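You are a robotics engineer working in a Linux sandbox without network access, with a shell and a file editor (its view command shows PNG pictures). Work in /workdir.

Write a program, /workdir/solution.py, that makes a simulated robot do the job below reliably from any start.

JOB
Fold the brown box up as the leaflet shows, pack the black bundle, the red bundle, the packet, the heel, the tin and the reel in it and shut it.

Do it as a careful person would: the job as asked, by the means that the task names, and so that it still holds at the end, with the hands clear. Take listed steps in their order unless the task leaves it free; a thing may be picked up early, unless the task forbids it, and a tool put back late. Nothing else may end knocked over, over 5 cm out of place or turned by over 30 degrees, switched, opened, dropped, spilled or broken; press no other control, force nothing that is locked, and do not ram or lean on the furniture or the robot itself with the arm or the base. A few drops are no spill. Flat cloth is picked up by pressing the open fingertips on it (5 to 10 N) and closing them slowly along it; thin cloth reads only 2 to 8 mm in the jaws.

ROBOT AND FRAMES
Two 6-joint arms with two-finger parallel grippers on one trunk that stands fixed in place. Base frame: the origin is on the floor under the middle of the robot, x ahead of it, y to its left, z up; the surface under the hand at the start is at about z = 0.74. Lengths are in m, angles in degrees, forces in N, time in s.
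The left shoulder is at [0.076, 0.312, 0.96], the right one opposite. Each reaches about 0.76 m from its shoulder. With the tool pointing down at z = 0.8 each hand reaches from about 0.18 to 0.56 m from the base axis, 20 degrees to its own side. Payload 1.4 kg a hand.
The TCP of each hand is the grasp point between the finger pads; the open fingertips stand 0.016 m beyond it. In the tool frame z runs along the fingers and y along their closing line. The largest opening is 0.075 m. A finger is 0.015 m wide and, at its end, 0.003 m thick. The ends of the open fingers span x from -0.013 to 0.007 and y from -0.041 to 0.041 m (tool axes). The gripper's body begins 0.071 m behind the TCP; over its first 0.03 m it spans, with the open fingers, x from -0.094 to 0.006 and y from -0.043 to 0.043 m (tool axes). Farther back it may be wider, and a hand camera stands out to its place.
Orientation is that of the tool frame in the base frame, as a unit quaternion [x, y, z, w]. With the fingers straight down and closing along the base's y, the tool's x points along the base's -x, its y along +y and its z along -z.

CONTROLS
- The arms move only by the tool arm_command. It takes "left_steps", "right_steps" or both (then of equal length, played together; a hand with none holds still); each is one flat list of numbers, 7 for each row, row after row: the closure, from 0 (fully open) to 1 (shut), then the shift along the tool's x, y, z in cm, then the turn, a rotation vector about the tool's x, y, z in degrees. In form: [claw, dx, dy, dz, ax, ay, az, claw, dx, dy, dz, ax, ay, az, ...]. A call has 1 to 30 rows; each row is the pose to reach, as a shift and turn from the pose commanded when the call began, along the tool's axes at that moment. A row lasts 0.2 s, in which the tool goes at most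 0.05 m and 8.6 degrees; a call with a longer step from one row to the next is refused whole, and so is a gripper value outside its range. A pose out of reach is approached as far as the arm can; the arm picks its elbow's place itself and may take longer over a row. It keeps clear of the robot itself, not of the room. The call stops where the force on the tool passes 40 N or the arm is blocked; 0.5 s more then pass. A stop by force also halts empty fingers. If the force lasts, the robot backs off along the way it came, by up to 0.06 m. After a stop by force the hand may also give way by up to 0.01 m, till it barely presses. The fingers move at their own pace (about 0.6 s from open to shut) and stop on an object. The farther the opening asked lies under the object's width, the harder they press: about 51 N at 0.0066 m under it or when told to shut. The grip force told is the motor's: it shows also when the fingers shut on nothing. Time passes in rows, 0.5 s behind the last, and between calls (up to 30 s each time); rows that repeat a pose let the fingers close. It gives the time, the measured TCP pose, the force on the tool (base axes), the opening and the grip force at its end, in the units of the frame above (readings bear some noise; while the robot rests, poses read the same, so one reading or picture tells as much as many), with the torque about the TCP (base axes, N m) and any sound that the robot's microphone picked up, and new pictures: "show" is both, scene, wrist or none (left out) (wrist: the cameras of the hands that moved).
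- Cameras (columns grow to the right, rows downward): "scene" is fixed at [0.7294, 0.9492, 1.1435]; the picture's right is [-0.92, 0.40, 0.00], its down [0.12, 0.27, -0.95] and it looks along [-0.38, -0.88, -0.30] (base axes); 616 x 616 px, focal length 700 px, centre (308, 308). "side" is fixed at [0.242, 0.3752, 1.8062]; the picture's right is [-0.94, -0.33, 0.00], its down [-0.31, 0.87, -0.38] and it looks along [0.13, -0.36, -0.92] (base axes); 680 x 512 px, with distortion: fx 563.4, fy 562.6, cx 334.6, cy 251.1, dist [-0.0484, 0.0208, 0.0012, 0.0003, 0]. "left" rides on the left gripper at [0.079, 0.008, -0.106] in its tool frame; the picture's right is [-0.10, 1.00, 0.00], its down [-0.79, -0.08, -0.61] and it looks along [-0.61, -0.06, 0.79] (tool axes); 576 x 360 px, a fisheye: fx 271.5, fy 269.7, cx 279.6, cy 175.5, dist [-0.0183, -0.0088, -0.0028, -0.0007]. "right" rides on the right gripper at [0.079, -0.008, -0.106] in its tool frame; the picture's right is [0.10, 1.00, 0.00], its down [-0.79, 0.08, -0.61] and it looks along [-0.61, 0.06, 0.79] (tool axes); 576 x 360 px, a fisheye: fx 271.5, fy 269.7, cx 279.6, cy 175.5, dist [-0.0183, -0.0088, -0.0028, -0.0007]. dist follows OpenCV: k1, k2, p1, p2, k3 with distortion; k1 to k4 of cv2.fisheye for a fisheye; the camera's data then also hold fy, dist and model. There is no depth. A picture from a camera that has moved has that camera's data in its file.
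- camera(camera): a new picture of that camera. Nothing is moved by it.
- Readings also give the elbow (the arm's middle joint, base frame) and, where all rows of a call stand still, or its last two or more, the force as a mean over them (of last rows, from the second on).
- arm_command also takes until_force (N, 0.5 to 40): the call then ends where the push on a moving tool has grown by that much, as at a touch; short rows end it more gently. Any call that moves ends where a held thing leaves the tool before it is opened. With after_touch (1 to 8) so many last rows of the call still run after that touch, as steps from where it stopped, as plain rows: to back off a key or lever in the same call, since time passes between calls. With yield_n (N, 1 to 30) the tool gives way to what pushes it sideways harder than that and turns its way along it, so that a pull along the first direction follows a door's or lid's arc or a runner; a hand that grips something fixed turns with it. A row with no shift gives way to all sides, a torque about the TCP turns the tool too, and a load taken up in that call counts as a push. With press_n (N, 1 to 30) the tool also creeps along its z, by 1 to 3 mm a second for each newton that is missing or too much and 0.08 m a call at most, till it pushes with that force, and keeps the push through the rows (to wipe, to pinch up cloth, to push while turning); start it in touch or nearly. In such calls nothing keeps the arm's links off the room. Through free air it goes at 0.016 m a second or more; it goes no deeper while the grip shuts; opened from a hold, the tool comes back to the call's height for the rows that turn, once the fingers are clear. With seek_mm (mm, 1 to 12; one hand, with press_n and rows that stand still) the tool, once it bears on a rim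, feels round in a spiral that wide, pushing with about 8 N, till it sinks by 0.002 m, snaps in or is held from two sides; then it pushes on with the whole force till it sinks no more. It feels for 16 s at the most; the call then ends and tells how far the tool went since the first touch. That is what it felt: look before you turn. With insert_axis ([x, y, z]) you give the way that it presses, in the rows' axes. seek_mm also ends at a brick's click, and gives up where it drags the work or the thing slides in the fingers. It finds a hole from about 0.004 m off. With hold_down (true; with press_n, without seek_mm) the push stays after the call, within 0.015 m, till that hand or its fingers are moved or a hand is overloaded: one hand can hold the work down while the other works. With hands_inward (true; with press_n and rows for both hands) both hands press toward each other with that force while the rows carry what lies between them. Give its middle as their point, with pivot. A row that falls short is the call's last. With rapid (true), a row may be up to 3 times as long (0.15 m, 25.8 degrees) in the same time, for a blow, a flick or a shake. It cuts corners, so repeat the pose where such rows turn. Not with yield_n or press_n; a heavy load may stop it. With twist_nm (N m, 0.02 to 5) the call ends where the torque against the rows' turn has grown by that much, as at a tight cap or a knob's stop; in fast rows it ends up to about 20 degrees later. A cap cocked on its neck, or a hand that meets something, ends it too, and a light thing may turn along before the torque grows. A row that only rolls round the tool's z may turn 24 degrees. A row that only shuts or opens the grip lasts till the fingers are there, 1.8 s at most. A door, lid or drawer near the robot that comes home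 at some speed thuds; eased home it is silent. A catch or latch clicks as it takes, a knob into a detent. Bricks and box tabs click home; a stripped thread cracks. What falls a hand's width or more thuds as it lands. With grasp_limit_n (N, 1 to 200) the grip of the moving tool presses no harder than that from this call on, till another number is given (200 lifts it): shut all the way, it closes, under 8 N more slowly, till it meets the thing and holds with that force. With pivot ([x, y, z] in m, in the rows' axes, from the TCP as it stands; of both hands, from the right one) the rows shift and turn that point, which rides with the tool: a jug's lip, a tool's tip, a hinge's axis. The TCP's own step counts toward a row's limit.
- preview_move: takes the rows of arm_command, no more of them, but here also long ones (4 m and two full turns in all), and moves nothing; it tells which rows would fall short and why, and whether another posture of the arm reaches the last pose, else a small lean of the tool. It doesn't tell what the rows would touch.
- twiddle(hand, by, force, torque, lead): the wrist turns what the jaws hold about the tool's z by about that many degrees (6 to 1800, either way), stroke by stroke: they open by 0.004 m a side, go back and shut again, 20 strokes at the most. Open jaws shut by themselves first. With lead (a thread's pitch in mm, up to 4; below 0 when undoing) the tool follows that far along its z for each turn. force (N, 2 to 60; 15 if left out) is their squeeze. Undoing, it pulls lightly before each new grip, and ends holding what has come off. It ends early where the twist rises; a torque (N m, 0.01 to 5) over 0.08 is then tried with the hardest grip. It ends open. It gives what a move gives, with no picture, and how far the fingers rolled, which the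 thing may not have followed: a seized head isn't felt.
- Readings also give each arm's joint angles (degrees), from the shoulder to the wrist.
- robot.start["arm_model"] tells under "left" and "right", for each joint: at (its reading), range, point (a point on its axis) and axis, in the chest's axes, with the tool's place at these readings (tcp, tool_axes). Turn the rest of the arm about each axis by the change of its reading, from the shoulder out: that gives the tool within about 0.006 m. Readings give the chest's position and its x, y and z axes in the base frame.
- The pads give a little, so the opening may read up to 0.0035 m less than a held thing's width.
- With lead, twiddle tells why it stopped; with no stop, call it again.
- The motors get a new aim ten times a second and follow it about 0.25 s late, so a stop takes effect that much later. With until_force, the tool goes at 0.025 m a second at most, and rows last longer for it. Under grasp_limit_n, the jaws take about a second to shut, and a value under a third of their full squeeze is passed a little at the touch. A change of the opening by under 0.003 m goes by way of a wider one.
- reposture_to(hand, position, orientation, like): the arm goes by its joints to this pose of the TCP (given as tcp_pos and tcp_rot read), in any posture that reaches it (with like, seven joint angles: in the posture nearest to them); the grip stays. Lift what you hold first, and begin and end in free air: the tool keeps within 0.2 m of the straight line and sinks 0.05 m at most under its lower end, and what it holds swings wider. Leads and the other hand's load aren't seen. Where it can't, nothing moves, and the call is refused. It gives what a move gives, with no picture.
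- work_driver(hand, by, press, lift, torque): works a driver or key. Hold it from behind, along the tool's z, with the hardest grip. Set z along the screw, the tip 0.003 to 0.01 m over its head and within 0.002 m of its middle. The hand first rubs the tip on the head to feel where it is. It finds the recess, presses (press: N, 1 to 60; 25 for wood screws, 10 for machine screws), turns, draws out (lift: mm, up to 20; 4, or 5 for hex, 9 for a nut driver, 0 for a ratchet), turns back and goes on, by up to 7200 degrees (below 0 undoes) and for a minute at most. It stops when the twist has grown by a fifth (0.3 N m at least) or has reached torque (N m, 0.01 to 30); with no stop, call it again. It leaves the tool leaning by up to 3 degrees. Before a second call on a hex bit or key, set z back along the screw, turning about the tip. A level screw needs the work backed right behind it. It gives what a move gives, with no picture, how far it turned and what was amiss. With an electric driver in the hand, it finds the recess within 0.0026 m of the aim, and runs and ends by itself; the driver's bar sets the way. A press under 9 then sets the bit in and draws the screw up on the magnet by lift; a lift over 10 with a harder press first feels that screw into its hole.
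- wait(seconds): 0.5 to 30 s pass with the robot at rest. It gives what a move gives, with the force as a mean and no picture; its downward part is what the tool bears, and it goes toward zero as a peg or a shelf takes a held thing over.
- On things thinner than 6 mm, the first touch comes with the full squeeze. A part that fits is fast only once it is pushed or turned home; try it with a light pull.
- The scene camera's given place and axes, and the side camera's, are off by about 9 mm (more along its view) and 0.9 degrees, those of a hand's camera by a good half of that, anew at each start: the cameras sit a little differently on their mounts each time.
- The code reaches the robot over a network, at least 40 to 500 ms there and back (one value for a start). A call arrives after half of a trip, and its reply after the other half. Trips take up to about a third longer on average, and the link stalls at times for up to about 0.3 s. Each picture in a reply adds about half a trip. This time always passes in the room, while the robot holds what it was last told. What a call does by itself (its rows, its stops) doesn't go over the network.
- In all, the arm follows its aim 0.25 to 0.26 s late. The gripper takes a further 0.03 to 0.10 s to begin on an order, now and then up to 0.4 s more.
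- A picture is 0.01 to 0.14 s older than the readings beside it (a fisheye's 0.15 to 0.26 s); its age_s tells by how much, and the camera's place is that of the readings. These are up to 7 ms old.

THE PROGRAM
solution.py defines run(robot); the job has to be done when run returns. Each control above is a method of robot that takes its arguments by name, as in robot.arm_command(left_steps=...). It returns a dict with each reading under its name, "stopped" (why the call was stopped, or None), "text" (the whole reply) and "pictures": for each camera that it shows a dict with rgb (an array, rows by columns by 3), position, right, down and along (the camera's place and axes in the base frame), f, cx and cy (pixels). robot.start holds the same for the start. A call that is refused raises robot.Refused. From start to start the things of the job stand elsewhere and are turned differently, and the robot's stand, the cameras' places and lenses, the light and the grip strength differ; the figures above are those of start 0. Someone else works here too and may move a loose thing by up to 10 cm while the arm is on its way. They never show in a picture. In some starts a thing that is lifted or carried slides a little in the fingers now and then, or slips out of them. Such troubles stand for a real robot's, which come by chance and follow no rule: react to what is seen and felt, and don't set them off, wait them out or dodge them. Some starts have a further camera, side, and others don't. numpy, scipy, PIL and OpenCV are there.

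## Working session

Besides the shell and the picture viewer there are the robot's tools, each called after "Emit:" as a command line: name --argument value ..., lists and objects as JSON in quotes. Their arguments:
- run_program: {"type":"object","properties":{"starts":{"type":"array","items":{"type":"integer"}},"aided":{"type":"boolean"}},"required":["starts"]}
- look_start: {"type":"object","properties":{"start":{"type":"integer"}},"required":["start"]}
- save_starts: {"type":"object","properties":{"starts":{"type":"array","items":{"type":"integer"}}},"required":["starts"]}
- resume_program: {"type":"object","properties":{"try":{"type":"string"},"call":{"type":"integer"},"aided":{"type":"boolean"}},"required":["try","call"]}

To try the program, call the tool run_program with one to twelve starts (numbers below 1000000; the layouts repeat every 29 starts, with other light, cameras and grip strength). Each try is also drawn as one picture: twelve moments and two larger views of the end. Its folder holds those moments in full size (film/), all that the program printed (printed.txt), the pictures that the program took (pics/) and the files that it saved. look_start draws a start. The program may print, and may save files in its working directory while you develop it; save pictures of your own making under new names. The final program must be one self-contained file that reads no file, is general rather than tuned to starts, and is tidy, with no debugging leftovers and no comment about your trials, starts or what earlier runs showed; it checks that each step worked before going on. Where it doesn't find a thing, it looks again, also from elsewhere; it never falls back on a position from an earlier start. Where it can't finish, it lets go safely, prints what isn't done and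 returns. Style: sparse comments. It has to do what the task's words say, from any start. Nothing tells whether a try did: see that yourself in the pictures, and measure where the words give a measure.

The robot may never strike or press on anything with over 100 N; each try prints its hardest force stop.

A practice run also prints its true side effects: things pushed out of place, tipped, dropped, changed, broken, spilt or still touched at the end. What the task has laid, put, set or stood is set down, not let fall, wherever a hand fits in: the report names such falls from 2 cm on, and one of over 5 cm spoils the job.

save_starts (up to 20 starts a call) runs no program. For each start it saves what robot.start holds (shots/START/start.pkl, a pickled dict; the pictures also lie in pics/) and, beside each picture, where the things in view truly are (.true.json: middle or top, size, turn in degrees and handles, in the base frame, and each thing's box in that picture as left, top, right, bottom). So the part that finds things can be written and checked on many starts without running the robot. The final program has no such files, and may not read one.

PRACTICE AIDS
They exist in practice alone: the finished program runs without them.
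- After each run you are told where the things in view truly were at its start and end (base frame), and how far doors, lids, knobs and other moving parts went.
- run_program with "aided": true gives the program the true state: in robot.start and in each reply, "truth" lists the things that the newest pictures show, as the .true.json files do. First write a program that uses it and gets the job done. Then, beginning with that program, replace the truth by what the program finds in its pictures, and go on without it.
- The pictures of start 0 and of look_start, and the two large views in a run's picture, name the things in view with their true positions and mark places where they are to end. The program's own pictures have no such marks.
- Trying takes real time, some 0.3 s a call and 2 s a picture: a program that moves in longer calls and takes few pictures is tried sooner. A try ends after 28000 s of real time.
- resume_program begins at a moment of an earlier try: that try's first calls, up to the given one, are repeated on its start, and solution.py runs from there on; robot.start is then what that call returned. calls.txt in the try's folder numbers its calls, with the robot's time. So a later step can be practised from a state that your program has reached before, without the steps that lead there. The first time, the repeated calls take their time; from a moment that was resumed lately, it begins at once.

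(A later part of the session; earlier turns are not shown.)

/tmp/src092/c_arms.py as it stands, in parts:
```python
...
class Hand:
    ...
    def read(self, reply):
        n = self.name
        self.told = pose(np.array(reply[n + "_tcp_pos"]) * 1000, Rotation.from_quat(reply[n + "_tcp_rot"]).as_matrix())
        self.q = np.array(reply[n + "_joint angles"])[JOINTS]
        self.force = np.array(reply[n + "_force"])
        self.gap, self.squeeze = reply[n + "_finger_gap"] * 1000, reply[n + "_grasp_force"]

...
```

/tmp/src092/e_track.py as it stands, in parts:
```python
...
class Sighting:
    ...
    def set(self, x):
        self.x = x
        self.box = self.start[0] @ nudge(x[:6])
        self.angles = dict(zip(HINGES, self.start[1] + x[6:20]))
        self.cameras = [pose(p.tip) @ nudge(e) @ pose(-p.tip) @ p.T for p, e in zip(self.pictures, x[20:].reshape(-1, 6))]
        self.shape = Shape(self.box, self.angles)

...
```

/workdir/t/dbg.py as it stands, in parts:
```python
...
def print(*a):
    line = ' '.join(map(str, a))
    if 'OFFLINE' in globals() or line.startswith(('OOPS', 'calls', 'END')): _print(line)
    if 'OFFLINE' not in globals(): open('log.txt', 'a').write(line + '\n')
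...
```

View /workdir/runs/092_start78/film.png

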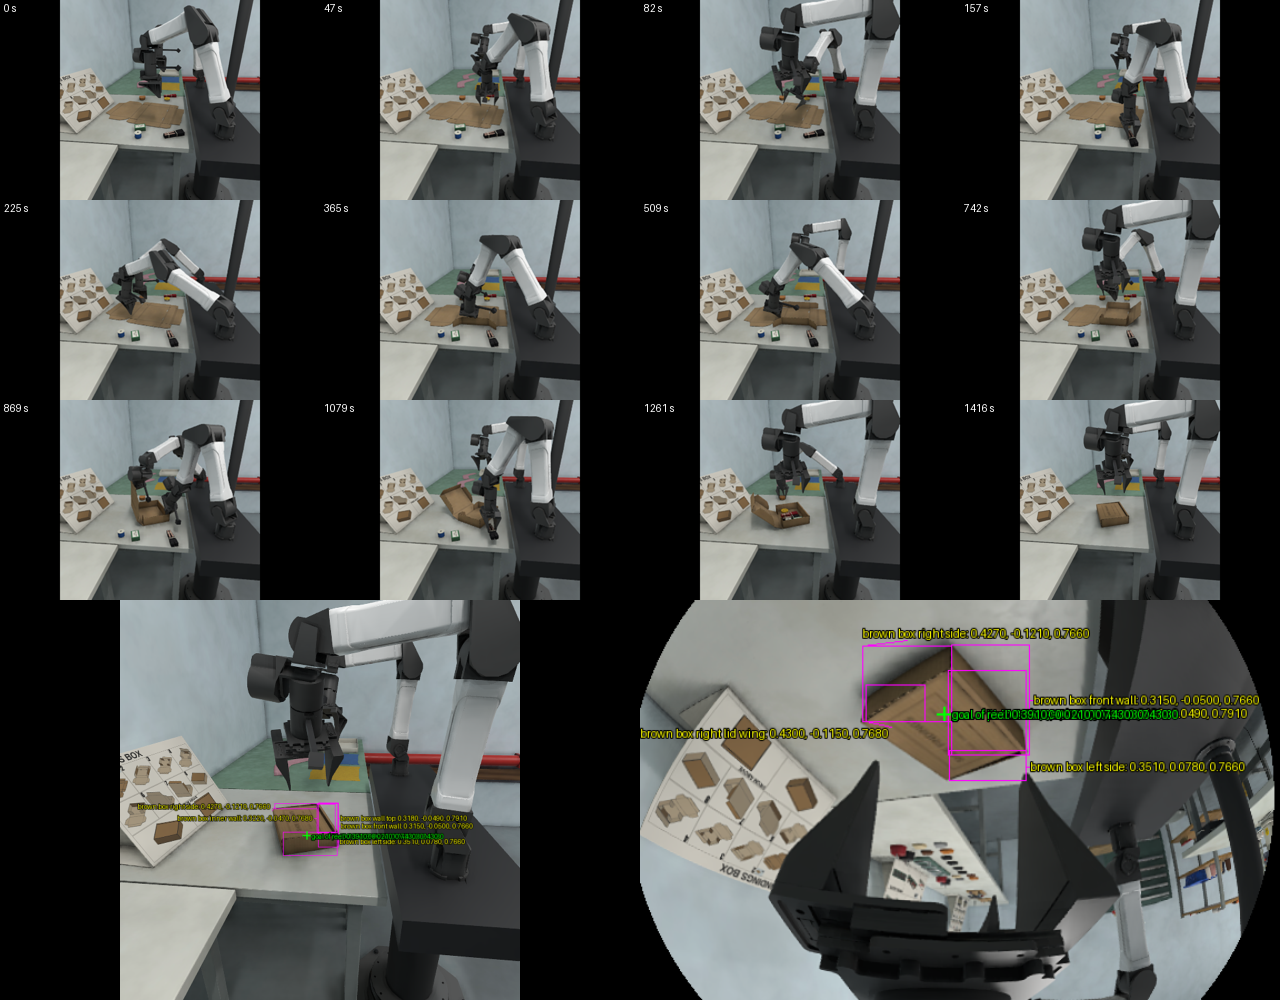

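```bash
cd /workdir && cat src/h_fold.py
```

```text
# ---- folding

SIDE_LEANS = leans((90, 10, 45, 180), (135, 10, 25, 180))
EAR_LEANS = {"front": leans((0, -13, 44, 95), (25, -5, 40, 92), (45, 6, 34, 90), (90, 12, 10, 80), (150, 8, -12, 80)),
             "back": leans((0, 0, 28, 180), (90, -6, 5, 180), (150, -3, -10, 160))}
SIDE_FOLD = {"left": 147, "right": 138}
EAR_FOLDS = {"front": ((-122, 128), 146), "back": ((122, 128), 158)}
EARS = {"front": 76, "back": 85}                        # flatter ears jam their wall
ROLL_LEAN = lean(0, 25, 90)
EDGE_GRIPS = {"wing": ((244, 128), (-0.6, -1), (-1, 0)), "flap": ((301, 36), (-1, -0.6), (0, 1))}


class Folder(Worker):
    """Card springs back by some 40 %, so every crease is folded well past the angle at which it is to rest."""
    home = grip = None
    curled = False                                      # whether the front strip has been rolled before

    def pinch_ear(self, hand, inward):
        """Tries to grip the flat back ear across its width, one finger in the slit beside it."""
        H, gap = self.hands[hand], 58

        def spot(z):
            return self.at(hand, [96, 103, z], *lean(25, inward), TIP - Y * gap / 2)

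        self.travel(hand, spot(16), gap, height=20 if apart(H.goal, spot(16))[0] < 60 else 110)
        self.aim(hand)
        self.go(hand, Step(spot(8), gap, pace=4))
        self.aim(hand)
        self.attempt(hand, Step(spot(0), pace=3), Step(spot(0), push=-8 * Z, rows=2))
        for opening, rows in ((53, 1), (49, 1), (45.7, 1), (42.5, 3), (39, 1)):
            self.attempt(hand, Step(None, opening, push=-8 * Z, rows=rows))
        if H.gap > 41.3:
            self.attempt(hand, Step(None, 30, push=-6 * Z, rows=2), Step(pose(Z) @ H.T, rows=2))
        return H.gap > 41

    def side_up(self, hand):
        H, name, other = self.hands[hand], hand + " side", OTHER[hand]
        self.hold(other, 0, 65, 18, 25)
        self.aim()
        for inward in (0.5, 0.5, 2, -1) * 2 + (None,):
            if self.angles[name] > 10:
                break
            if inward is None:
                raise Failed("the side wall stayed flat")
            if self.pinch_ear(hand, inward):
                crease = apply(self.frame(hand), MIRROR[hand] * [0, 106.5, MID])
                path = [about(crease, SIDE[hand] * self.box[:3, 0], a) @ H.T for a in (8, 16, 24, 32, 40, 48, 30)]
                self.attempt(hand, *[Step(T, pace=4) for T in path])
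                self.let_go(hand, 52, 30)
                self.expect(12, {name: 15})
                self.aim()
            else:
                self.let_up(hand, 14)

        def under(out):
            return pose(self.way(hand, out * Y)) @ self.against(hand, name, {}, (10, 147), *SIDE_LEANS(0), 2)[0]

        self.travel(hand, pose(4 * Z) @ under(22), 0, height=70)
        self.aim()
        self.rig.move(**{hand: [Step(under(18), pace=4), Step(under(0), pace=5)],
                         other: [Step(push=self.way(hand, [0, 3.5, -21]), rows=2)]})
        self.push_over(hand, name, (10, 142), SIDE_LEANS, SIDE_FOLD[hand], 7, 60, 20)
        self.expect(10, {name: 84})
        self.expect(10, {f"{hand} {which} ear": -5 for which in EARS})
        self.let_up(hand, 50)
        self.park(hand)
        self.let_up(other)

    def ear_in(self, hand, which):
        name, wall, leaning = f"{hand} {which} ear", hand + " side", EAR_LEANS[which]
        spot, end = EAR_FOLDS[which]
        dwell = 15 if which == "back" or self.angles[name] > 30 else 0
        T = self.against(hand, name, {}, spot, *leaning(self.angles[name]), 16)[0]
        self.travel(hand, pose(self.way(hand, rot(X, self.angles[wall]) @ Y * 40)) @ T, 0, height=80)
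        self.aim()
        side = self.angles[wall]
        self.go(hand, Step(self.against(hand, name, {}, spot, *leaning(self.angles[name]), 16)[0], pace=10))
        self.push_over(hand, name, spot, leaning, end, 1.3, 55, dwell,
                       lambda a: {wall: min(side + np.interp(a, [0, 10, 40, 90, 150], [0, 18, 18, 4, -3]),
                                           np.interp(a, [35, 70], [87, 77]))})
        self.expect(14, {name: 0.56 * end})
        self.expect(7, {wall: side - 4})
        self.let_up(hand, 45)

    def ears_out(self, hand):
        """The ears of one side that are still in the way of their wall."""
        return [w for w, least in EARS.items() if self.angles[f"{hand} {w} ear"] < least and self.angles[w] < 20]

    def ears_in(self, hand):
        self.hold(OTHER[hand], 112, 42, 19, 22)
        for which in self.ears_out(hand):
            self.ear_in(hand, which)
        self.park(hand)
        self.let_up(OTHER[hand], 60)

    def take_wall(self, hand):
        """Grips a side wall deep down and stands it upright."""
        H, name = self.hands[hand], hand + " side"

        def at(least=0.0):
            return self.grip_on(hand, name, {name: max(least, self.angles[name])}, (26, 121), (0.14, -1), (-1, 0))

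        self.travel(hand, at() @ pose(-50 * Z), 30, height=125)
        self.aim()
        self.go(hand, Step(at(), pace=8), Step(at(), 0, rows=4))
        self.check_grip(hand, 1, 5)
        self.go(hand, Step(at(86), pace=6))
        self.grip = inv(self.box) @ H.goal
        self.expect(4, {name: 86})

    def check_grip(self, hand, least, most):
        if not least < self.hands[hand].gap < most:
            raise Failed(f"the {hand} hand missed its grip")

    def raise_front(self, hand):
        """Lifts the nose of the box for the hand to grip the front strip, and lowers it while the strip is held up."""
        other, y = OTHER[hand], 10

        def held(lift, back, front, bend, force):
            self.box = self.home @ about(318.7 * X, Y, lift) @ about(79 * X, Y, back)
            T = self.grip_on(hand, "inner", dict(front=front, top=bend / 2, inner=bend / 2), (-157, y), (1, -0.47), (0, 1))
            push = rot(Y, lift + back + front) @ Z * force
            return Step(T, push=push, pace=12), Step(self.box @ self.grip, push=-push - Z * force, pace=12)

        def under(back, front, force, away=0.0):
            self.box = self.home @ about(79 * X, Y, back)
            T, normal = self.against(hand, "inner", dict(front=front, top=0, inner=0), (-160, y),
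                                     rot(Y, -back) @ lean(6, 25)[0], Y, away)
            return Step(T, push=normal * force, pace=8), Step(self.box @ self.grip, push=-Z * 2.5 * force, pace=8)

        def both(at, keys):
            self.rig.move(**dict(zip((hand, other), zip(*(at(*key) for key in keys)))))

        self.offset[hand] = np.eye(4)
        if self.angles["front"] < 35:
            self.go(other, held(0, 5, 0, 0, 0)[1], held(14, 10, 0, 0, 0)[1])
            straight, T = (held(14, 10, self.angles["front"], bend, 0)[0].T for bend in (0, 20))
            self.travel(hand, pose(-40 * straight[:3, 2]) @ T, 66, height=215, pace=14)
            self.go(hand, Step(T, pace=12), Step(T, 0, rows=5))
            self.check_grip(hand, 1, 5)
            both(held, between([(14, 10, 0, 20, 0), (10, 11, 22, 18, 3), (0, 13, 66, 12, 3), (0, 12, 92, 10, 3)], 4))
            both(held, [(0, 14, 60, 4, 0)])
            self.let_go(hand, 30, 40)
            self.go(hand, Step(under(14, 46, 0, 9)[0].T @ pose(-45 * Z), 0, pace=15))
        else:
            self.go(other, under(14, 0, 0)[1])
            self.travel(hand, under(14, self.angles["front"], 0, 9)[0].T @ pose(-45 * Z), 0, height=160)
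        self.go(hand, Step(under(14, max(46, self.angles["front"]), 0, 9)[0].T, pace=10))
        both(under, np.linspace((14, max(52, self.angles["front"]), 1), (0, 78, 3), 4))
        self.expect(6, dict(front=74, top=3, inner=3))

    def pin_wall(self, hand):
        """Stands the gripped wall upright and presses it on the table."""
        turn = about(apply(self.box, MIRROR[hand] * [0, 106.5, MID]), SIDE[hand] * self.box[:3, 0], 4)
        self.go(hand, Step(turn @ self.hands[hand].goal, pace=5), Step(None, push=-22 * Z, rows=3))

    def roll_front(self, hand, y=15):
        """Rolls the inner wall over the ears with the far finger; the near one backs the front wall at the end."""
        H, total = self.hands[hand], 60 * self.curled

        def spot(total):
            top = min(86, total * 0.8)
            F = frames(dict(front=90, top=top, inner=total - top))["inner"]
            P = apply(F, [-134.8 - np.interp(total, [0, 40, 90, 130, 180], [39, 40, 41, 38, 34]), y, 0])
            return P - X * np.interp(total, [0, 15, 90, 130], [5, 3, 1.5, 0]), F[:3, 2]

        def step(total, force, slack, rows):
            P, normal = spot(total)
            gap = np.clip((45 if total < 90 else spot(total)[0][0] + 80.5) + slack, 0, 75)
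            push = self.way(hand, normal * force * [1 if total < 90 else 0.3, 1, 1])
            return Step(self.at(hand, P, *ROLL_LEAN, TIP + Y * gap / 2), gap, push, pace=6, rows=rows)

        if self.curled:
            self.travel(hand, self.at(hand, [-136, y, 64], *ROLL_LEAN), 0, height=130)
            self.go(hand, *[Step(self.at(hand, [x, y, 64], *ROLL_LEAN, TIP + Y * gap / 2), gap, self.way(hand, [2, 0, -1]),
                                 pace=4) for x, gap in ((-90, 0), (-84, 55), (-55, 55))])
        else:
            for a in np.linspace(self.angles["front"], 90, 3)[1:]:
                T, normal = self.against(hand, "inner", dict(front=a), (-166, y), *ROLL_LEAN)
                self.go(hand, Step(T, push=normal * 3, pace=6))
            self.go(hand, step(0, 3, 10, 6))
        self.expect(3, dict(front=90))
        self.expect(12, dict(top=45, inner=10))
        self.curled, self.rig.clicks = True, 0
        path, force, stuck = np.array([spot(t)[0] for t in range(181)]), 5.0, 0
        for _ in range(45):
            aim = min(total + 20, 140)
            self.go(hand, step(aim, force, np.interp(aim, [110, 140], [10, 3]), 2))
            total = np.linalg.norm((path - self.where(hand, TIP + Y * H.gap / 2))[:, ::2], axis=1).argmin()
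            force, stuck = np.clip(force + (aim - total - 4) * 0.15, 3, 16), stuck + (force == 16)
            if total > 130:
                break
            if stuck > 2:                               # let an ear that was swung inward spring back
                self.go(hand, step(total, 1, 10, 2), step(70, 1, 10, 4), step(70, 1, 10, 4))
                total, force, stuck = 75, 6.0, 0
        else:
            raise Failed("the inner wall does not pass the ears")
        self.expect(3, {f"{h} side": 89 for h in HANDS} | {f"{h} front ear": 90 for h in HANDS})

    def latch_front(self, hand, y=15):
        """Squeezes the double wall low down, where its tabs don't jam, and wipes it downward till they click home."""
        H = self.hands[hand]

        def at(gap, z, down=0.0):
            return Step(self.at(hand, [max(gap, 8) / 2 - 80, y, z], *ROLL_LEAN), gap, -down * Z, pace=6, rows=3)

        for _ in range(5):
            for down in (4, 8, 12):
                self.attempt(hand, at(29, 12, down))
                if self.where(hand)[2] < 16:
                    break
            self.attempt(hand, at(21, 13), at(12, 14), at(0, 14, -2))
            self.check_grip(hand, 5, 25)
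            light = H.gap - 0.8
            for down in (8, 14, 20, 26):
                if self.rig.clicks < 2 and light < 11 and self.where(hand)[2] > 8:
                    self.attempt(hand, Step(None, light, push=-down * Z, rows=3))
            if self.rig.clicks >= 2:
                return self.expect(4, dict(top=80, inner=100))
        raise Failed("the tabs did not click")

    def front_up(self):
        self.take_wall("right")
        if self.curled:
            self.shift_box("right", pose(22 * X) @ self.home)
        else:
            self.raise_front("left")
        self.pin_wall("right")
        self.aim(scan=["front"])
        if self.curled and self.angles["front"] > 80:
            self.travel("left", self.at("left", [-66, 15, 75], *ROLL_LEAN), 29)
        elif self.curled or self.angles["front"] > 55:
            self.roll_front("left")
        else:
            raise Failed("the front wall did not rise")
        self.latch_front("left")
        self.attempt("left", Step(None, 24, rows=2))
        self.go("left", Step(self.at("left", [-76, 15, 80], *ROLL_LEAN), pace=12))
        self.let_go("right")

    def take_front(self, hand, low=26):
        """Grips the front wall, leaning out of the other hand's way."""
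        def at(z):
            return self.at(hand, [-75.7, 80, z], *lean(0, 44, 90))

        self.travel(hand, at(71), 40, height=90)
        self.aim()
        self.go(hand, Step(at(71), pace=10), Step(at(low), pace=10), Step(at(low), 0, rows=4))
        self.check_grip(hand, 6, 13)
        self.aim()
        self.grip = inv(self.frame(hand)) @ self.hands[hand].T

    def placed(self, hand, x=0.0, y=0.0, yaw=0.0):
        return on_table(self.home[0, 3] + x, 0.3 * self.home[1, 3] + SIDE[hand] * y, SIDE[hand] * yaw)

    def loading(self, hand):
        """Where the box stands while this hand packs it: with its lid swung to the other side."""
        return self.placed("left", *{"left": (-5, -15, -25), "right": (45, 0, 28)}[hand])

    def shift_box(self, hand, target):
        """Slides the box by the hand that grips it."""
        T = target @ self.grip
        self.go(hand, Step(self.hands[hand].T, rows=2), Step(T, pace=7), Step(T, push=-4 * Z, rows=2))
        self.box = target

    def edge_pose(self, hand, panel, back, lid, fold):
        return self.grip_on(hand, panel, {"back": back, "lid": lid, panel: fold}, *EDGE_GRIPS[panel.split()[-1]])

    def take_edge(self, hand, panel, height, tipped=False):
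        """Grips a wing or the flap, with the jaws turned a little the way it is to fold."""
        def at(away):
            now = self.angles["back"], self.angles["lid"]
            straight, T = (self.edge_pose(hand, panel, *now, self.angles[panel] + a) for a in (0, 28))
            return pose(-away * straight[:3, 2]) @ T

        self.travel(hand, at(40), 70, height=height)
        self.aim(tipped=tipped)
        self.go(hand, Step(at(40), pace=10), Step(at(0), pace=10), Step(at(0), 0, rows=5))
        self.check_grip(hand, 1, 5)
        self.expect(40, {panel: self.angles[panel] + 28})

    def carry(self, hand, panel, *keys):
        """Leads a gripped panel through rows of: box x, y and yaw, back wall, lid, fold. The other hand leads the box."""
        B = inv(self.placed(hand)) @ self.box
        now = B[0, 3], SIDE[hand] * B[1, 3], SIDE[hand] * heading(B[:3, 0]), *map(self.angles.get, ("back", "lid", panel))
        steps, holds = [], []
        for a, b in zip((now, *keys), keys):
            for key in between([a, b], int(np.abs(np.subtract(b, a)).max() / 8) + 1):
                self.box = self.placed(hand, *key[:3])
                steps.append(Step(self.edge_pose(hand, panel, *key[3:]), pace=16))
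                holds.append(Step(self.box @ self.grip, push=-4 * Z, pace=16))
        self.rig.move(**{hand: steps, OTHER[hand]: holds})
        self.angles.update(zip(("back", "lid", panel), keys[-1][3:]))

    def back_up(self, hand):
        """The other hand tips the box for this one to take its wing, and lowers it while the lid is drawn upright."""
        other, first, wing = OTHER[hand], flat(self.box), hand + " wing"

        def at(yaw, tip, start=self.placed(hand)):
            turn = about(apply(start, -79 * X), Z, SIDE[hand] * yaw)
            return pose([yaw / 3, 0, min(tip / 2, 6)]) @ turn @ start @ about(-79 * X, Y, -tip)

        self.go(other, *[Step(at(34 * (t - 0.3) / 0.7, 30 * t, blend(first, self.placed(hand), t)) @ self.grip, pace=14)
                         for t in (0.3, 0.65, 1)])
        self.box = at(34, 30)
        self.expect(2.5, {n: self.angles[n] for n in ("back", "lid", "flap")})
        self.take_edge(hand, wing, 150, tipped=True)
        off, steps, holds = self.box @ inv(at(34, 30)), [], []
        for t, back, lid, force in zip((0.2, 0.4, 0.6, 0.8, 1, 1, 1, 1), (14, 28, 42, 56, 70, 85, 98, 108),
                                       (-2, -4, -6, -8, -10, -13, -16, -18), (1.3, 2, 2.4, 2.7, 3, 4, 5, 5.5)):
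            B = at(34 - 14 * back / 108, 30 * (1 - t))
            self.box = blend(off @ B, B, t)
            push = self.box[:3, :3] @ rot(Y, -back) @ Z * force
            steps.append(Step(self.edge_pose(hand, wing, back, lid, 28), push=push, pace=16))
            holds.append(Step(B @ self.grip, push=-push / 2 - 14 * t * t * Z, pace=16))
        self.rig.move(**{hand: steps, other: holds})
        self.rig.move(**{hand: [Step(self.edge_pose(hand, wing, 60, 0, 28), pace=16)],
                         other: [Step(B @ self.grip, push=-5 * Z)]})
        self.expect(25, dict(back=60, lid=0))

    def wing_in(self, hand):
        other, wing, first = OTHER[hand], hand + " wing", self.angles["back"] < 20
        self.take_front(other)
        if first:
            self.back_up(hand)
        else:
            self.shift_box(other, self.placed(hand, -5, 0, 12))
            self.take_edge(hand, wing, 170)
        self.carry(hand, wing, (5, 0, 0, 45, 62 if first else 45, max(50, self.angles[wing])), (30, 10, -18, 45, 45, 120),
                   (45, 20, -30, 45, 54, 167))
        self.rig.wait(30)
        self.carry(hand, wing, (25, 10, -18, 42, 36, 120), (5, 0, -5, 40, 32, 92))
        self.let_go(hand, 40)
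        self.expect(8, {"back": 35, "lid": 18, wing: 87})
        self.park(hand)
        self.shift_box(other, self.placed(hand))
        self.let_go(other, 40)

    def flap_in(self):
        self.take_front("right")
        self.shift_box("right", self.placed("left", -40, 0, 36))
        self.take_edge("left", "flap", 200)
        self.carry("left", "flap", (-10, 0, 15, 20, 8, 144))
        self.rig.wait(30)
        self.carry("left", "flap", (-5, 0, 15, 34, 16, 78))
        self.let_go("left", 40)
        self.expect(8, dict(back=27, lid=18, flap=70))
        self.park("left")
        self.shift_box("right", self.placed("left", 10))
        self.let_go("right", 40)
```

```bash
cd /workdir && cat src/a_geometry.py src/c_arms.py src/d_box.py
```

```text
"""Folds the flat card blank into a box, packs six things in it and shuts it.

Lengths are in mm, angles in degrees, forces in N. The box frame has its origin under the middle of the bottom,
x toward the lid and y to the left. Moves are written for the left hand and mirrored for the right one.
"""
import re
import time
from contextlib import suppress

import cv2
import numpy as np
from scipy.spatial.transform import Rotation

X, Y, Z = np.eye(3)
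HANDS = ("left", "right")
OTHER = {"left": "right", "right": "left"}
SIDE = {"left": 1, "right": -1}
MIRROR = {"left": np.array([1, 1, 1]), "right": np.array([1, -1, 1])}
TABLE = 740.0
TIP = np.array([3.0, 0.0, 14.5])                        # shut fingertips in the tool frame


class Failed(Exception):
    pass


class Stopped(Failed):
    pass


# ---- geometry

def unit(v):
    v = np.asarray(v, float)
    return v / (np.linalg.norm(v, axis=-1, keepdims=True) + 1e-12)


def turned(vector):
    return cv2.Rodrigues(np.radians(np.asarray(vector, float)))[0]


def rot(axis, deg):
    return turned(unit(axis) * deg)


def rotvec(R):
    return np.degrees(Rotation.from_matrix(R[:3, :3]).as_rotvec())


def pose(p=(0, 0, 0), R=np.eye(3)):
    T = np.eye(4)
    T[:3, :3], T[:3, 3] = R, p
    return T


def nudge(x):
    return pose(x[:3], turned(x[3:6]))


def about(point, axis, deg):
    R = rot(axis, deg)
    return pose(point - R @ point, R)


def on_table(x, y, yaw=0.0):
    return pose([x, y, TABLE], rot(Z, yaw))


def heading(v):
    return np.degrees(np.arctan2(v[1], v[0]))


def flat(T):
    return on_table(T[0, 3], T[1, 3], heading(T[:3, 0]))


def inv(T):
    return pose(-T[:3, :3].T @ T[:3, 3], T[:3, :3].T)


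def apply(T, P):
    return np.asarray(P, float) @ T[:3, :3].T + T[:3, 3]


def blend(A, B, t):
    return pose(A[:3, 3] * (1 - t) + B[:3, 3] * t, A[:3, :3] @ turned(rotvec(inv(A) @ B) * t))


def apart(A, B):
    return np.linalg.norm(A[:3, 3] - B[:3, 3]), np.linalg.norm(rotvec(inv(A) @ B))


def wrap(a, period=360):
    return (a + period / 2) % period - period / 2


def between(keys, count):
    """The rows after the first of a table, with `count` even steps from each row to the next."""
    keys = np.array(keys, float)
    return np.concatenate([np.linspace(a, b, count + 1)[1:] for a, b in zip(keys[:-1], keys[1:])])


def robust_step(residual, x, sigma, scale):
    """One Gauss-Newton step on Cauchy-weighted residuals with a zero-mean prior on x."""
    r = residual(x)
    J = np.array([(residual(x + e * 1e-3) - r) / 1e-3 for e in np.eye(len(x))]).T
    w = 1 / (scale ** 2 + r ** 2)
    return x - np.linalg.solve(J.T @ (J * w[:, None]) + np.diag(1 / sigma ** 2), J.T @ (w * r) + x / sigma ** 2)


def tool(tip, z, x, at=TIP):
    """The tool pose that has its point `at` on `tip`, its fingers along z and its flat side toward x."""
    z = unit(z)
    y = unit(np.cross(z, x))
    R = np.array([np.cross(y, z), y, z]).T
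    return pose(np.asarray(tip, float) - R @ at, R)


def lean(forward=0.0, inward=0.0, toward=180.0):
    """Directions of the fingers, tipped away from the robot and toward the middle, and of their flat side."""
    return rot(X, -inward) @ rot(Y, -forward) @ -Z, rot(Z, toward) @ X


def leans(*keys):
    """A lean for each fold angle, from rows of: angle, forward, inward, toward."""
    K = np.array(keys, float)
    return lambda a: lean(*(np.interp(a, K[:, 0], K[:, i]) for i in (1, 2, 3)))


# ---- arms

JOINTS = [0, 1, 3, 4, 5, 6]
STICK = np.array([0.15, 1.2, 0.8, 0.82, 0.85, 0.9])     # joint friction as an angle
SAG = np.array([0.0, 0.3, 0.2, 0.0, 0.0, 0.0])
GAIN = np.radians([80, 80, 80, 10, 10, 10])             # joint stiffness, N m per degree
PLAY = np.array([-0.15, 0.0, 0.1, -0.4, -0.55, -0.85])  # backlash


class Arm:
    """Kinematics of one arm, and a fitted model of how the real tool differs from its readings."""
    SIGMA = np.r_[[2.5] * 6, [3.0] * 3, [0.7] * 3, [2.0] * 3, [0.6] * 6, [0.25] * 6]

    def __init__(self, model, chest):
        self.at = np.array(model["at"])[JOINTS]
        self.low, self.high = np.array(model["range"])[JOINTS].T
        self.low[2] = 18
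        self.points = (np.array(model["point"])[JOINTS] + chest) * 1000
        self.axes = unit(np.array(model["axis"])[JOINTS])
        self.home = pose((np.array(model["tcp"]) + chest) * 1000,
                         Rotation.from_matrix(np.array(model["tool_axes"]).T).as_matrix())
        self.K = np.array([np.cross(np.eye(3), a) for a in self.axes])
        self.set_error(np.zeros(len(self.SIGMA)))

    def set_error(self, e):
        self.error = e
        self.foot = pose(self.points[0]) @ nudge(e[6:12]) @ pose(-self.points[0])
        self.end = pose(e[12:15])

    def chain(self, q):
        a = np.radians(q - self.at)[:, None, None]
        turns = np.eye(3) + np.sin(a) * self.K + (1 - np.cos(a)) * (self.K @ self.K)
        R, p, points, axes = np.eye(3), np.zeros(3), np.empty((6, 3)), np.empty((6, 3))
        for i in range(6):
            points[i], axes[i] = R @ self.points[i] + p, R @ self.axes[i]
            R = R @ turns[i]
            p = points[i] - R @ self.points[i]
        return pose(p, R) @ self.home, points, axes

    def fk(self, q):
        return self.chain(q)[0]

    def jacobian(self, q):
        T, points, axes = self.chain(q)
        return T, np.vstack([np.cross(axes, T[:3, 3] - points).T, axes.T])

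    def ik(self, T, q=None):
        if q is None:
            q = np.array([heading(T[:3, 3] - self.points[0]) * self.axes[0][2], 40, 80, 40, 90, 0])
        for _ in range(25):
            M, J = self.jacobian(q)
            miss = np.r_[T[:3, 3] - M[:3, 3], cv2.Rodrigues(T[:3, :3] @ M[:3, :3].T)[0].ravel() * 200]
            if np.abs(miss).max() < 0.02:
                return np.r_[q[:5], wrap(q[5])], True
            J[3:] *= 200
            step = np.degrees(np.linalg.solve(J.T @ J + 10 * np.eye(6), J.T @ miss))
            q = q + step * min(1, 25 / np.abs(step).max())
            q[2] = max(q[2], 2)
        return q, False

    def slip(self, q, way):
        e = self.error
        return e[:6] + e[15:21] * (q - [40, 40, 80, 50, 90, 0]) / 50 + (PLAY + e[21:27]) * way

    def real(self, q, way):
        return self.foot @ self.fk(q + self.slip(q, way)) @ self.end

    def solve(self, T, q=None, way=0.0):
        """Motor angles that bring the real tool to T, and how many degrees they keep from the joints' ends."""
        joints, found = self.ik(inv(self.foot) @ T @ inv(self.end), q)
        q = joints - self.slip(joints - self.slip(joints, way), way)
        return q, min((q - self.low).min(), (self.high - q).min()) if found else -np.inf


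class Step:
    """A waypoint: real tool pose, opening, force to lean with, and the most mm per row on the way there."""

    def __init__(self, T=None, gap=None, push=(0, 0, 0), pace=30.0, rows=1, swing=False):
        self.T, self.gap, self.push = T, gap, np.asarray(push, float)
        self.pace, self.rows, self.swing = pace, rows, swing


class Hand:
    def __init__(self, name, start):
        self.name = name
        self.arm = Arm(start["arm_model"][name], np.array(start["chest position"]))
        self.read(start)
        self.settle()
        self.way, self.astray = np.zeros(6), False
        self.claw = float(np.clip(1 - self.gap / 75, 0, 1))
        self.mount = inv(self.told) @ Picture(start["pictures"][name]).T

    def read(self, reply):
        n = self.name
        self.told = pose(np.array(reply[n + "_tcp_pos"]) * 1000, Rotation.from_quat(reply[n + "_tcp_rot"]).as_matrix())
        self.q = np.array(reply[n + "_joint angles"])[JOINTS]
        self.force = np.array(reply[n + "_force"])
        self.gap, self.squeeze = reply[n + "_finger_gap"] * 1000, reply[n + "_grasp_force"]

    def settle(self):
        """Takes the measured pose as the commanded one, as the robot does after a stop."""
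        self.sent, self.aim, self.at = self.told, self.q, self.q
        self.lead, self.push, self.moved = np.zeros(6), np.zeros(3), False

    def fell_short(self, at_the_end):
        """Estimates the pose that the robot has commanded in place of one out of reach."""
        self.sent, self.astray = self.told @ inv(self.arm.fk(self.aim)) @ self.sent if at_the_end else self.told, True
        if at_the_end:
            self.aim = self.q

    @property
    def T(self):
        return self.arm.real(self.q, self.way)

    @property
    def goal(self):
        return self.arm.real(self.aim, self.way)

    @property
    def tip(self):
        return apply(self.T, TIP)

    def give(self, direction):
        """How many mm the tip yields for each newton along this direction."""
        lever = self.arm.jacobian(self.q)[1][:3].T @ direction
        return lever @ np.radians(lever / 1000 / GAIN)

    def flex(self, q):
        return self.arm.jacobian(q)[1][:3].T @ self.push / 1000 / GAIN

    def rows(self, step):
        """Commands for one waypoint, led by the joints' friction and by the force asked."""
        arm = self.arm
        if step.T is None and step.push.any() and not self.moved:
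            self.aim = self.q
        self.moved = True
        A, push, first, out = self.goal, self.push, self.aim, []
        B = A if step.T is None else step.T
        self.claw = self.claw if step.gap is None else 1 - step.gap / 75
        far, turn = apart(A, B)
        count = max(step.rows, int(np.ceil(max(far / step.pace, turn / min(7.0, step.pace)))))
        if step.swing:
            last, room = arm.solve(B, None, self.way)
            count = max(count, int(np.abs(last - first).max() / 8) + 1)
        for t in np.arange(1, count + 1) / count:
            q, room = (first + t * (last - first), room) if step.swing else arm.solve(blend(A, B, t), self.aim, self.way)
            if room < -6:
                raise Failed(f"the {self.name} arm cannot reach {B[:3, 3].round()}")
            way = np.clip(self.way + (q - self.aim) / 0.7, -1, 1)
            q = np.clip(q - arm.slip(q, way) + arm.slip(q, self.way), arm.low, arm.high)
            self.aim, self.way, self.push = q, way, push + t * (step.push - push)
            q = q + self.flex(q)
            moving = np.abs(q - self.at) > 0.15
            self.lead, self.at = np.where(moving, np.sign(q - self.at), self.lead), np.where(moving, q, self.at)
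            command = np.clip(q + STICK * self.lead - SAG, arm.low + [0.5, 0.5, -3.5, 0.5, 0.5, 0.5], arm.high - 0.5)
            out.append((arm.fk(command), self.claw))
        return out


class Rig:
    def __init__(self, robot):
        self.robot = robot
        self.hands = {n: Hand(n, robot.start) for n in HANDS}
        self.clicks, self.still = 0, True

    def call(self, control, **args):
        self.still = control == "camera"
        try:
            reply = getattr(self.robot, control)(**args)
        except self.robot.Refused as refusal:
            raise Failed(f"the robot refused a move: {refusal}")
        self.clicks += sum(line.count("click") for line in reply.get("text", "").split("\n") if "heard" in line)
        if "left_tcp_pos" in reply:
            for hand in self.hands.values():
                hand.read(reply)
        return reply

    def picture(self, name):
        if not self.still:
            time.sleep(0.25)
        hand = self.hands[name]
        picture = Picture(self.call("camera", camera=name)["pictures"][name])
        picture.hand, picture.q, picture.way, picture.gap = name, hand.q, hand.way, hand.gap
        return self.locate(picture)

    def locate(self, picture):
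        """Places the camera of a picture by the arm's model."""
        hand = self.hands[picture.hand]
        T = hand.arm.real(picture.q, picture.way)
        picture.T, picture.tip = T @ hand.mount, apply(T, TIP)
        return picture

    def plan(self, plans):
        """Rows for lists of Steps, one list for each hand named, in step with each other."""
        tracks = {n: [] for n in plans}
        for hand in map(self.hands.get, plans):
            hand.at, hand.moved = hand.q + hand.flex(hand.q), False
        for i in range(max(map(len, plans.values()))):
            for n, plan in plans.items():
                if i < len(plan):
                    tracks[n] += self.hands[n].rows(plan[i])
            longest = max(map(len, tracks.values()))
            for track in tracks.values():
                track += track[-1:] * (longest - len(track))
        return [dict(zip(tracks, row)) for row in zip(*tracks.values())]

    def move(self, squeeze=None, **plans):
        hands = [self.hands[n] for n in plans]
        before = [dict(vars(hand)) for hand in hands]
        try:
            rows = self.plan(plans)
        except Failed:
            for hand, state in zip(hands, before):
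                vars(hand).update(state)
            raise
        self.play(rows, squeeze)
        for _ in range(3):
            before = [hand.q for hand in hands]
            if not any(np.abs(hand.q - hand.aim).max() > 4 and not hand.push.any() for hand in hands):
                break
            self.play(rows[-1:] * 2)
            if max(np.abs(hand.q - q).max() for hand, q in zip(hands, before)) < 1:
                break

    def spread(self, rows):
        """The rows with more between them wherever a step would be too long."""
        last, out = {n: self.hands[n].sent for n in rows[0]}, []
        for row in rows:
            parts = 1 + int(max(max(far / 48, turn / 8.3) for n in row for far, turn in [apart(last[n], row[n][0])]))
            out += [{n: (blend(last[n], T, k / parts), claw) for n, (T, claw) in row.items()} for k in range(1, parts + 1)]
            last = {n: row[n][0] for n in row}
        return out

    def play(self, rows, squeeze=None):
        """Sends rows. A call that ends only because card came loose from the jaws is taken up where it ended."""
        rows, patience = self.spread(rows), 3
        while rows:
            held = {n: (hand.sent, hand.claw) for n, hand in self.hands.items()}
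            reply = self.send(rows[:30], squeeze)
            stop = str(reply["stopped"] or "")
            if "left the tool" in stop and patience:
                for hand in self.hands.values():
                    hand.sent = hand.told
                done = min([int(row) for row in re.findall(r"row (\d+)", stop)] + [len(rows), 30]) - 1
                rows, patience = self.spread([held | row for row in rows[done:]]), patience - 1
                continue
            if stop:
                self.halt(stop, rows[0])
            for name, why in re.findall(r"(left|right) hand out of reach(.*)", reply["text"]):
                self.hands[name].fell_short(len(rows) <= 30)
                if any(float(far) > 0.02 for far in re.findall(r"short by ([\d.]+) m", why)):
                    raise Stopped(f"the {name} arm fell short")
            rows = self.spread(rows[30:]) if rows[30:] else []

    def halt(self, why, moving=()):
        """A stop takes the load off both hands; one that was only holding the work presses again."""
        idle = {n: [Step(push=hand.push, rows=2)] for n, hand in self.hands.items() if n not in moving and hand.push.any()}
        for hand in self.hands.values():
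            hand.settle()
        if idle and moving:
            self.move(**idle)
        raise Stopped(why)

    def wait(self, seconds):
        stop = self.call("wait", seconds=seconds)["stopped"]
        if stop:
            self.halt(stop)

    def resync(self, name):
        """Rows are relative, so a command that the robot has altered is given anew as an absolute pose."""
        hand = self.hands[name]
        if hand.astray or np.abs(hand.q - hand.aim).max() > 1.6:
            self.call("reposture_to", hand=name, position=list(hand.sent[:3, 3] / 1000),
                      orientation=list(Rotation.from_matrix(hand.sent[:3, :3]).as_quat()), like=list(np.insert(hand.q, 2, 0)))
            hand.astray = False

    def send(self, rows, squeeze):
        args = {} if squeeze is None else {"grasp_limit_n": squeeze}
        for n in rows[0]:
            back = inv(self.hands[n].sent)
            args[n + "_steps"] = [float(v) for row in rows for D in [back @ row[n][0]]
                                  for v in (row[n][1], *D[:3, 3] / 10, *rotvec(D))]
        reply = self.call("arm_command", **args)
        for n in rows[0]:
            self.hands[n].sent = rows[-1][n][0]
        return reply


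# ---- the box as hinged panels: parent, a point of the crease, its axis, outline on the flat blank

def mirrored(half):
    return half + [(x, -y) for x, y in half[::-1]]


PANELS = {
    "bottom": (None, None, None, mirrored([(-79, 106.5), (79, 106.5)])),
    "front": ("bottom", (-79, 0), Y, mirrored([(-128.2, 107), (-79, 107)])),
    "top": ("front", (-128.2, 0), Y, mirrored([(-134.8, 103), (-128.2, 103)])),
    "inner": ("top", (-134.8, 0), Y, mirrored([(-181.4, 100.4), (-134.8, 103)])),
    "back": ("bottom", (79, 0), -Y, mirrored([(79, 106.5), (128.3, 106.5)])),
    "lid": ("back", (128.3, 0), -Y, mirrored([(128.3, 102.1), (277, 102.1)])),
    "flap": ("lid", (277, 0), -Y, mirrored([(277, 97.8), (318.7, 85.3)])),
}
for _hand, _s in SIDE.items():
    for _part, _parent, _at, _axis, _outline in (
            ("side", "bottom", (0, 106.5), _s * X, [(-76, 106.5), (-76, 155.7), (76, 155.7), (76, 106.5)]),
            ("front ear", _hand + " side", (-75.7, 0), Y,
             [(-134.7, 109.3), (-134.7, 144), (-114, 153.7), (-76, 153.7), (-76, 109.3)]),
            ("back ear", _hand + " side", (75.7, 0), -Y,
             [(76, 109.7), (76, 153.8), (112, 153.8), (131.9, 144), (131.9, 109.7)]),
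            ("wing", "lid", (0, 102.1), _s * X,
             [(134, 102.1), (142, 117), (158, 131.4), (181, 143.5), (255.5, 143.5), (270, 102.1)])):
        PANELS[f"{_hand} {_part}"] = (_parent, (_at[0], _s * _at[1]), _axis, [(x, _s * y) for x, y in _outline][::_s])
HINGES = list(PANELS)[1:]
MID = 1.5                                               # half the card's thickness


def frames(angles):
    """For each panel, the motion from its place on the flat blank to its place at these fold angles."""
    out = {"bottom": np.eye(4)}
    for name in HINGES:
        parent, at, axis, _ = PANELS[name]
        out[name] = out[parent] @ about(np.array([*at, MID]), axis, angles.get(name, 0.0))
    return out


def depth_in(outline, P):
    """How far points lie inside a convex, clockwise outline."""
    O = np.array(outline, float)
    E = unit(np.roll(O, -1, 0) - O)
    return (E[:, 1] * (P[..., None, 0] - O[:, 0]) - E[:, 0] * (P[..., None, 1] - O[:, 1])).min(-1)


def finger_points():
    """The skin of the shut fingers in the tool frame."""
    out = []
    for z in np.arange(15.0, -60, -1.5):
        flare = np.interp(-z, [-15, -9.5, 2, 22, 43, 55, 60], [-3, -8, -17, -30, -50, -75, -94])
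        half = np.interp(-z, [-15, -12, 0, 12, 20, 50, 70], [2.7, 3.1, 5.3, 7.4, 10.5, 23, 25])
        out += [(x, s * half * np.interp(x, [-94, 7], [0.5, 1]), z) for x in np.linspace(7, flare, 8) for s in (1, -1)]
    return np.array(out)


FINGERS = finger_points()
```

```bash
cd /workdir; cat src/*.py > /tmp/final.py; python3 -m pyflakes /tmp/final.py 2>&1 | head; python3 - <<'EOF'
import ast,re,collections
s=open('/tmp/final.py').read();t=ast.parse(s)
words=collections.Counter(re.findall(r'[A-Za-z_]\w*',s))
names=set()
for n in ast.walk(t):
    if isinstance(n,(ast.FunctionDef,ast.ClassDef)): names.add(n.name)
    if isinstance(n,ast.Name) and isinstance(n.ctx,ast.Store): names.add(n.id)
    if isinstance(n,ast.Attribute) and isinstance(n.ctx,ast.Store): names.add(n.attr)
    if isinstance(n,ast.arg): names.add(n.arg)
print('once',[n for n in names if words[n]<2])
for f in ast.walk(t):
    if isinstance(f,ast.FunctionDef):
        st={n.id for n in ast.walk(f) if isinstance(n,ast.Name) and isinstance(n.ctx,ast.Store)}|{a.arg for a in f.args.args}
        ld={n.id for n in ast.walk(f) if isinstance(n,ast.Name) and isinstance(n.ctx,ast.Load)}
        if st-ld-{'_','self'}: print(f.name,st-ld-{'_','self'})
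L=s.split('\n');print(len(L),'lines; >125:',[(i+1,len(l)) for i,l in enumerate(L) if len(l)>125])
EOF
```

```text
python3.13: No module named pyflakes
once ['run']
2157 lines; >125: [(522, 126), (1617, 128), (1694, 127), (1709, 128), (1776, 129), (1845, 127), (1863, 129), (1910, 131)]
```

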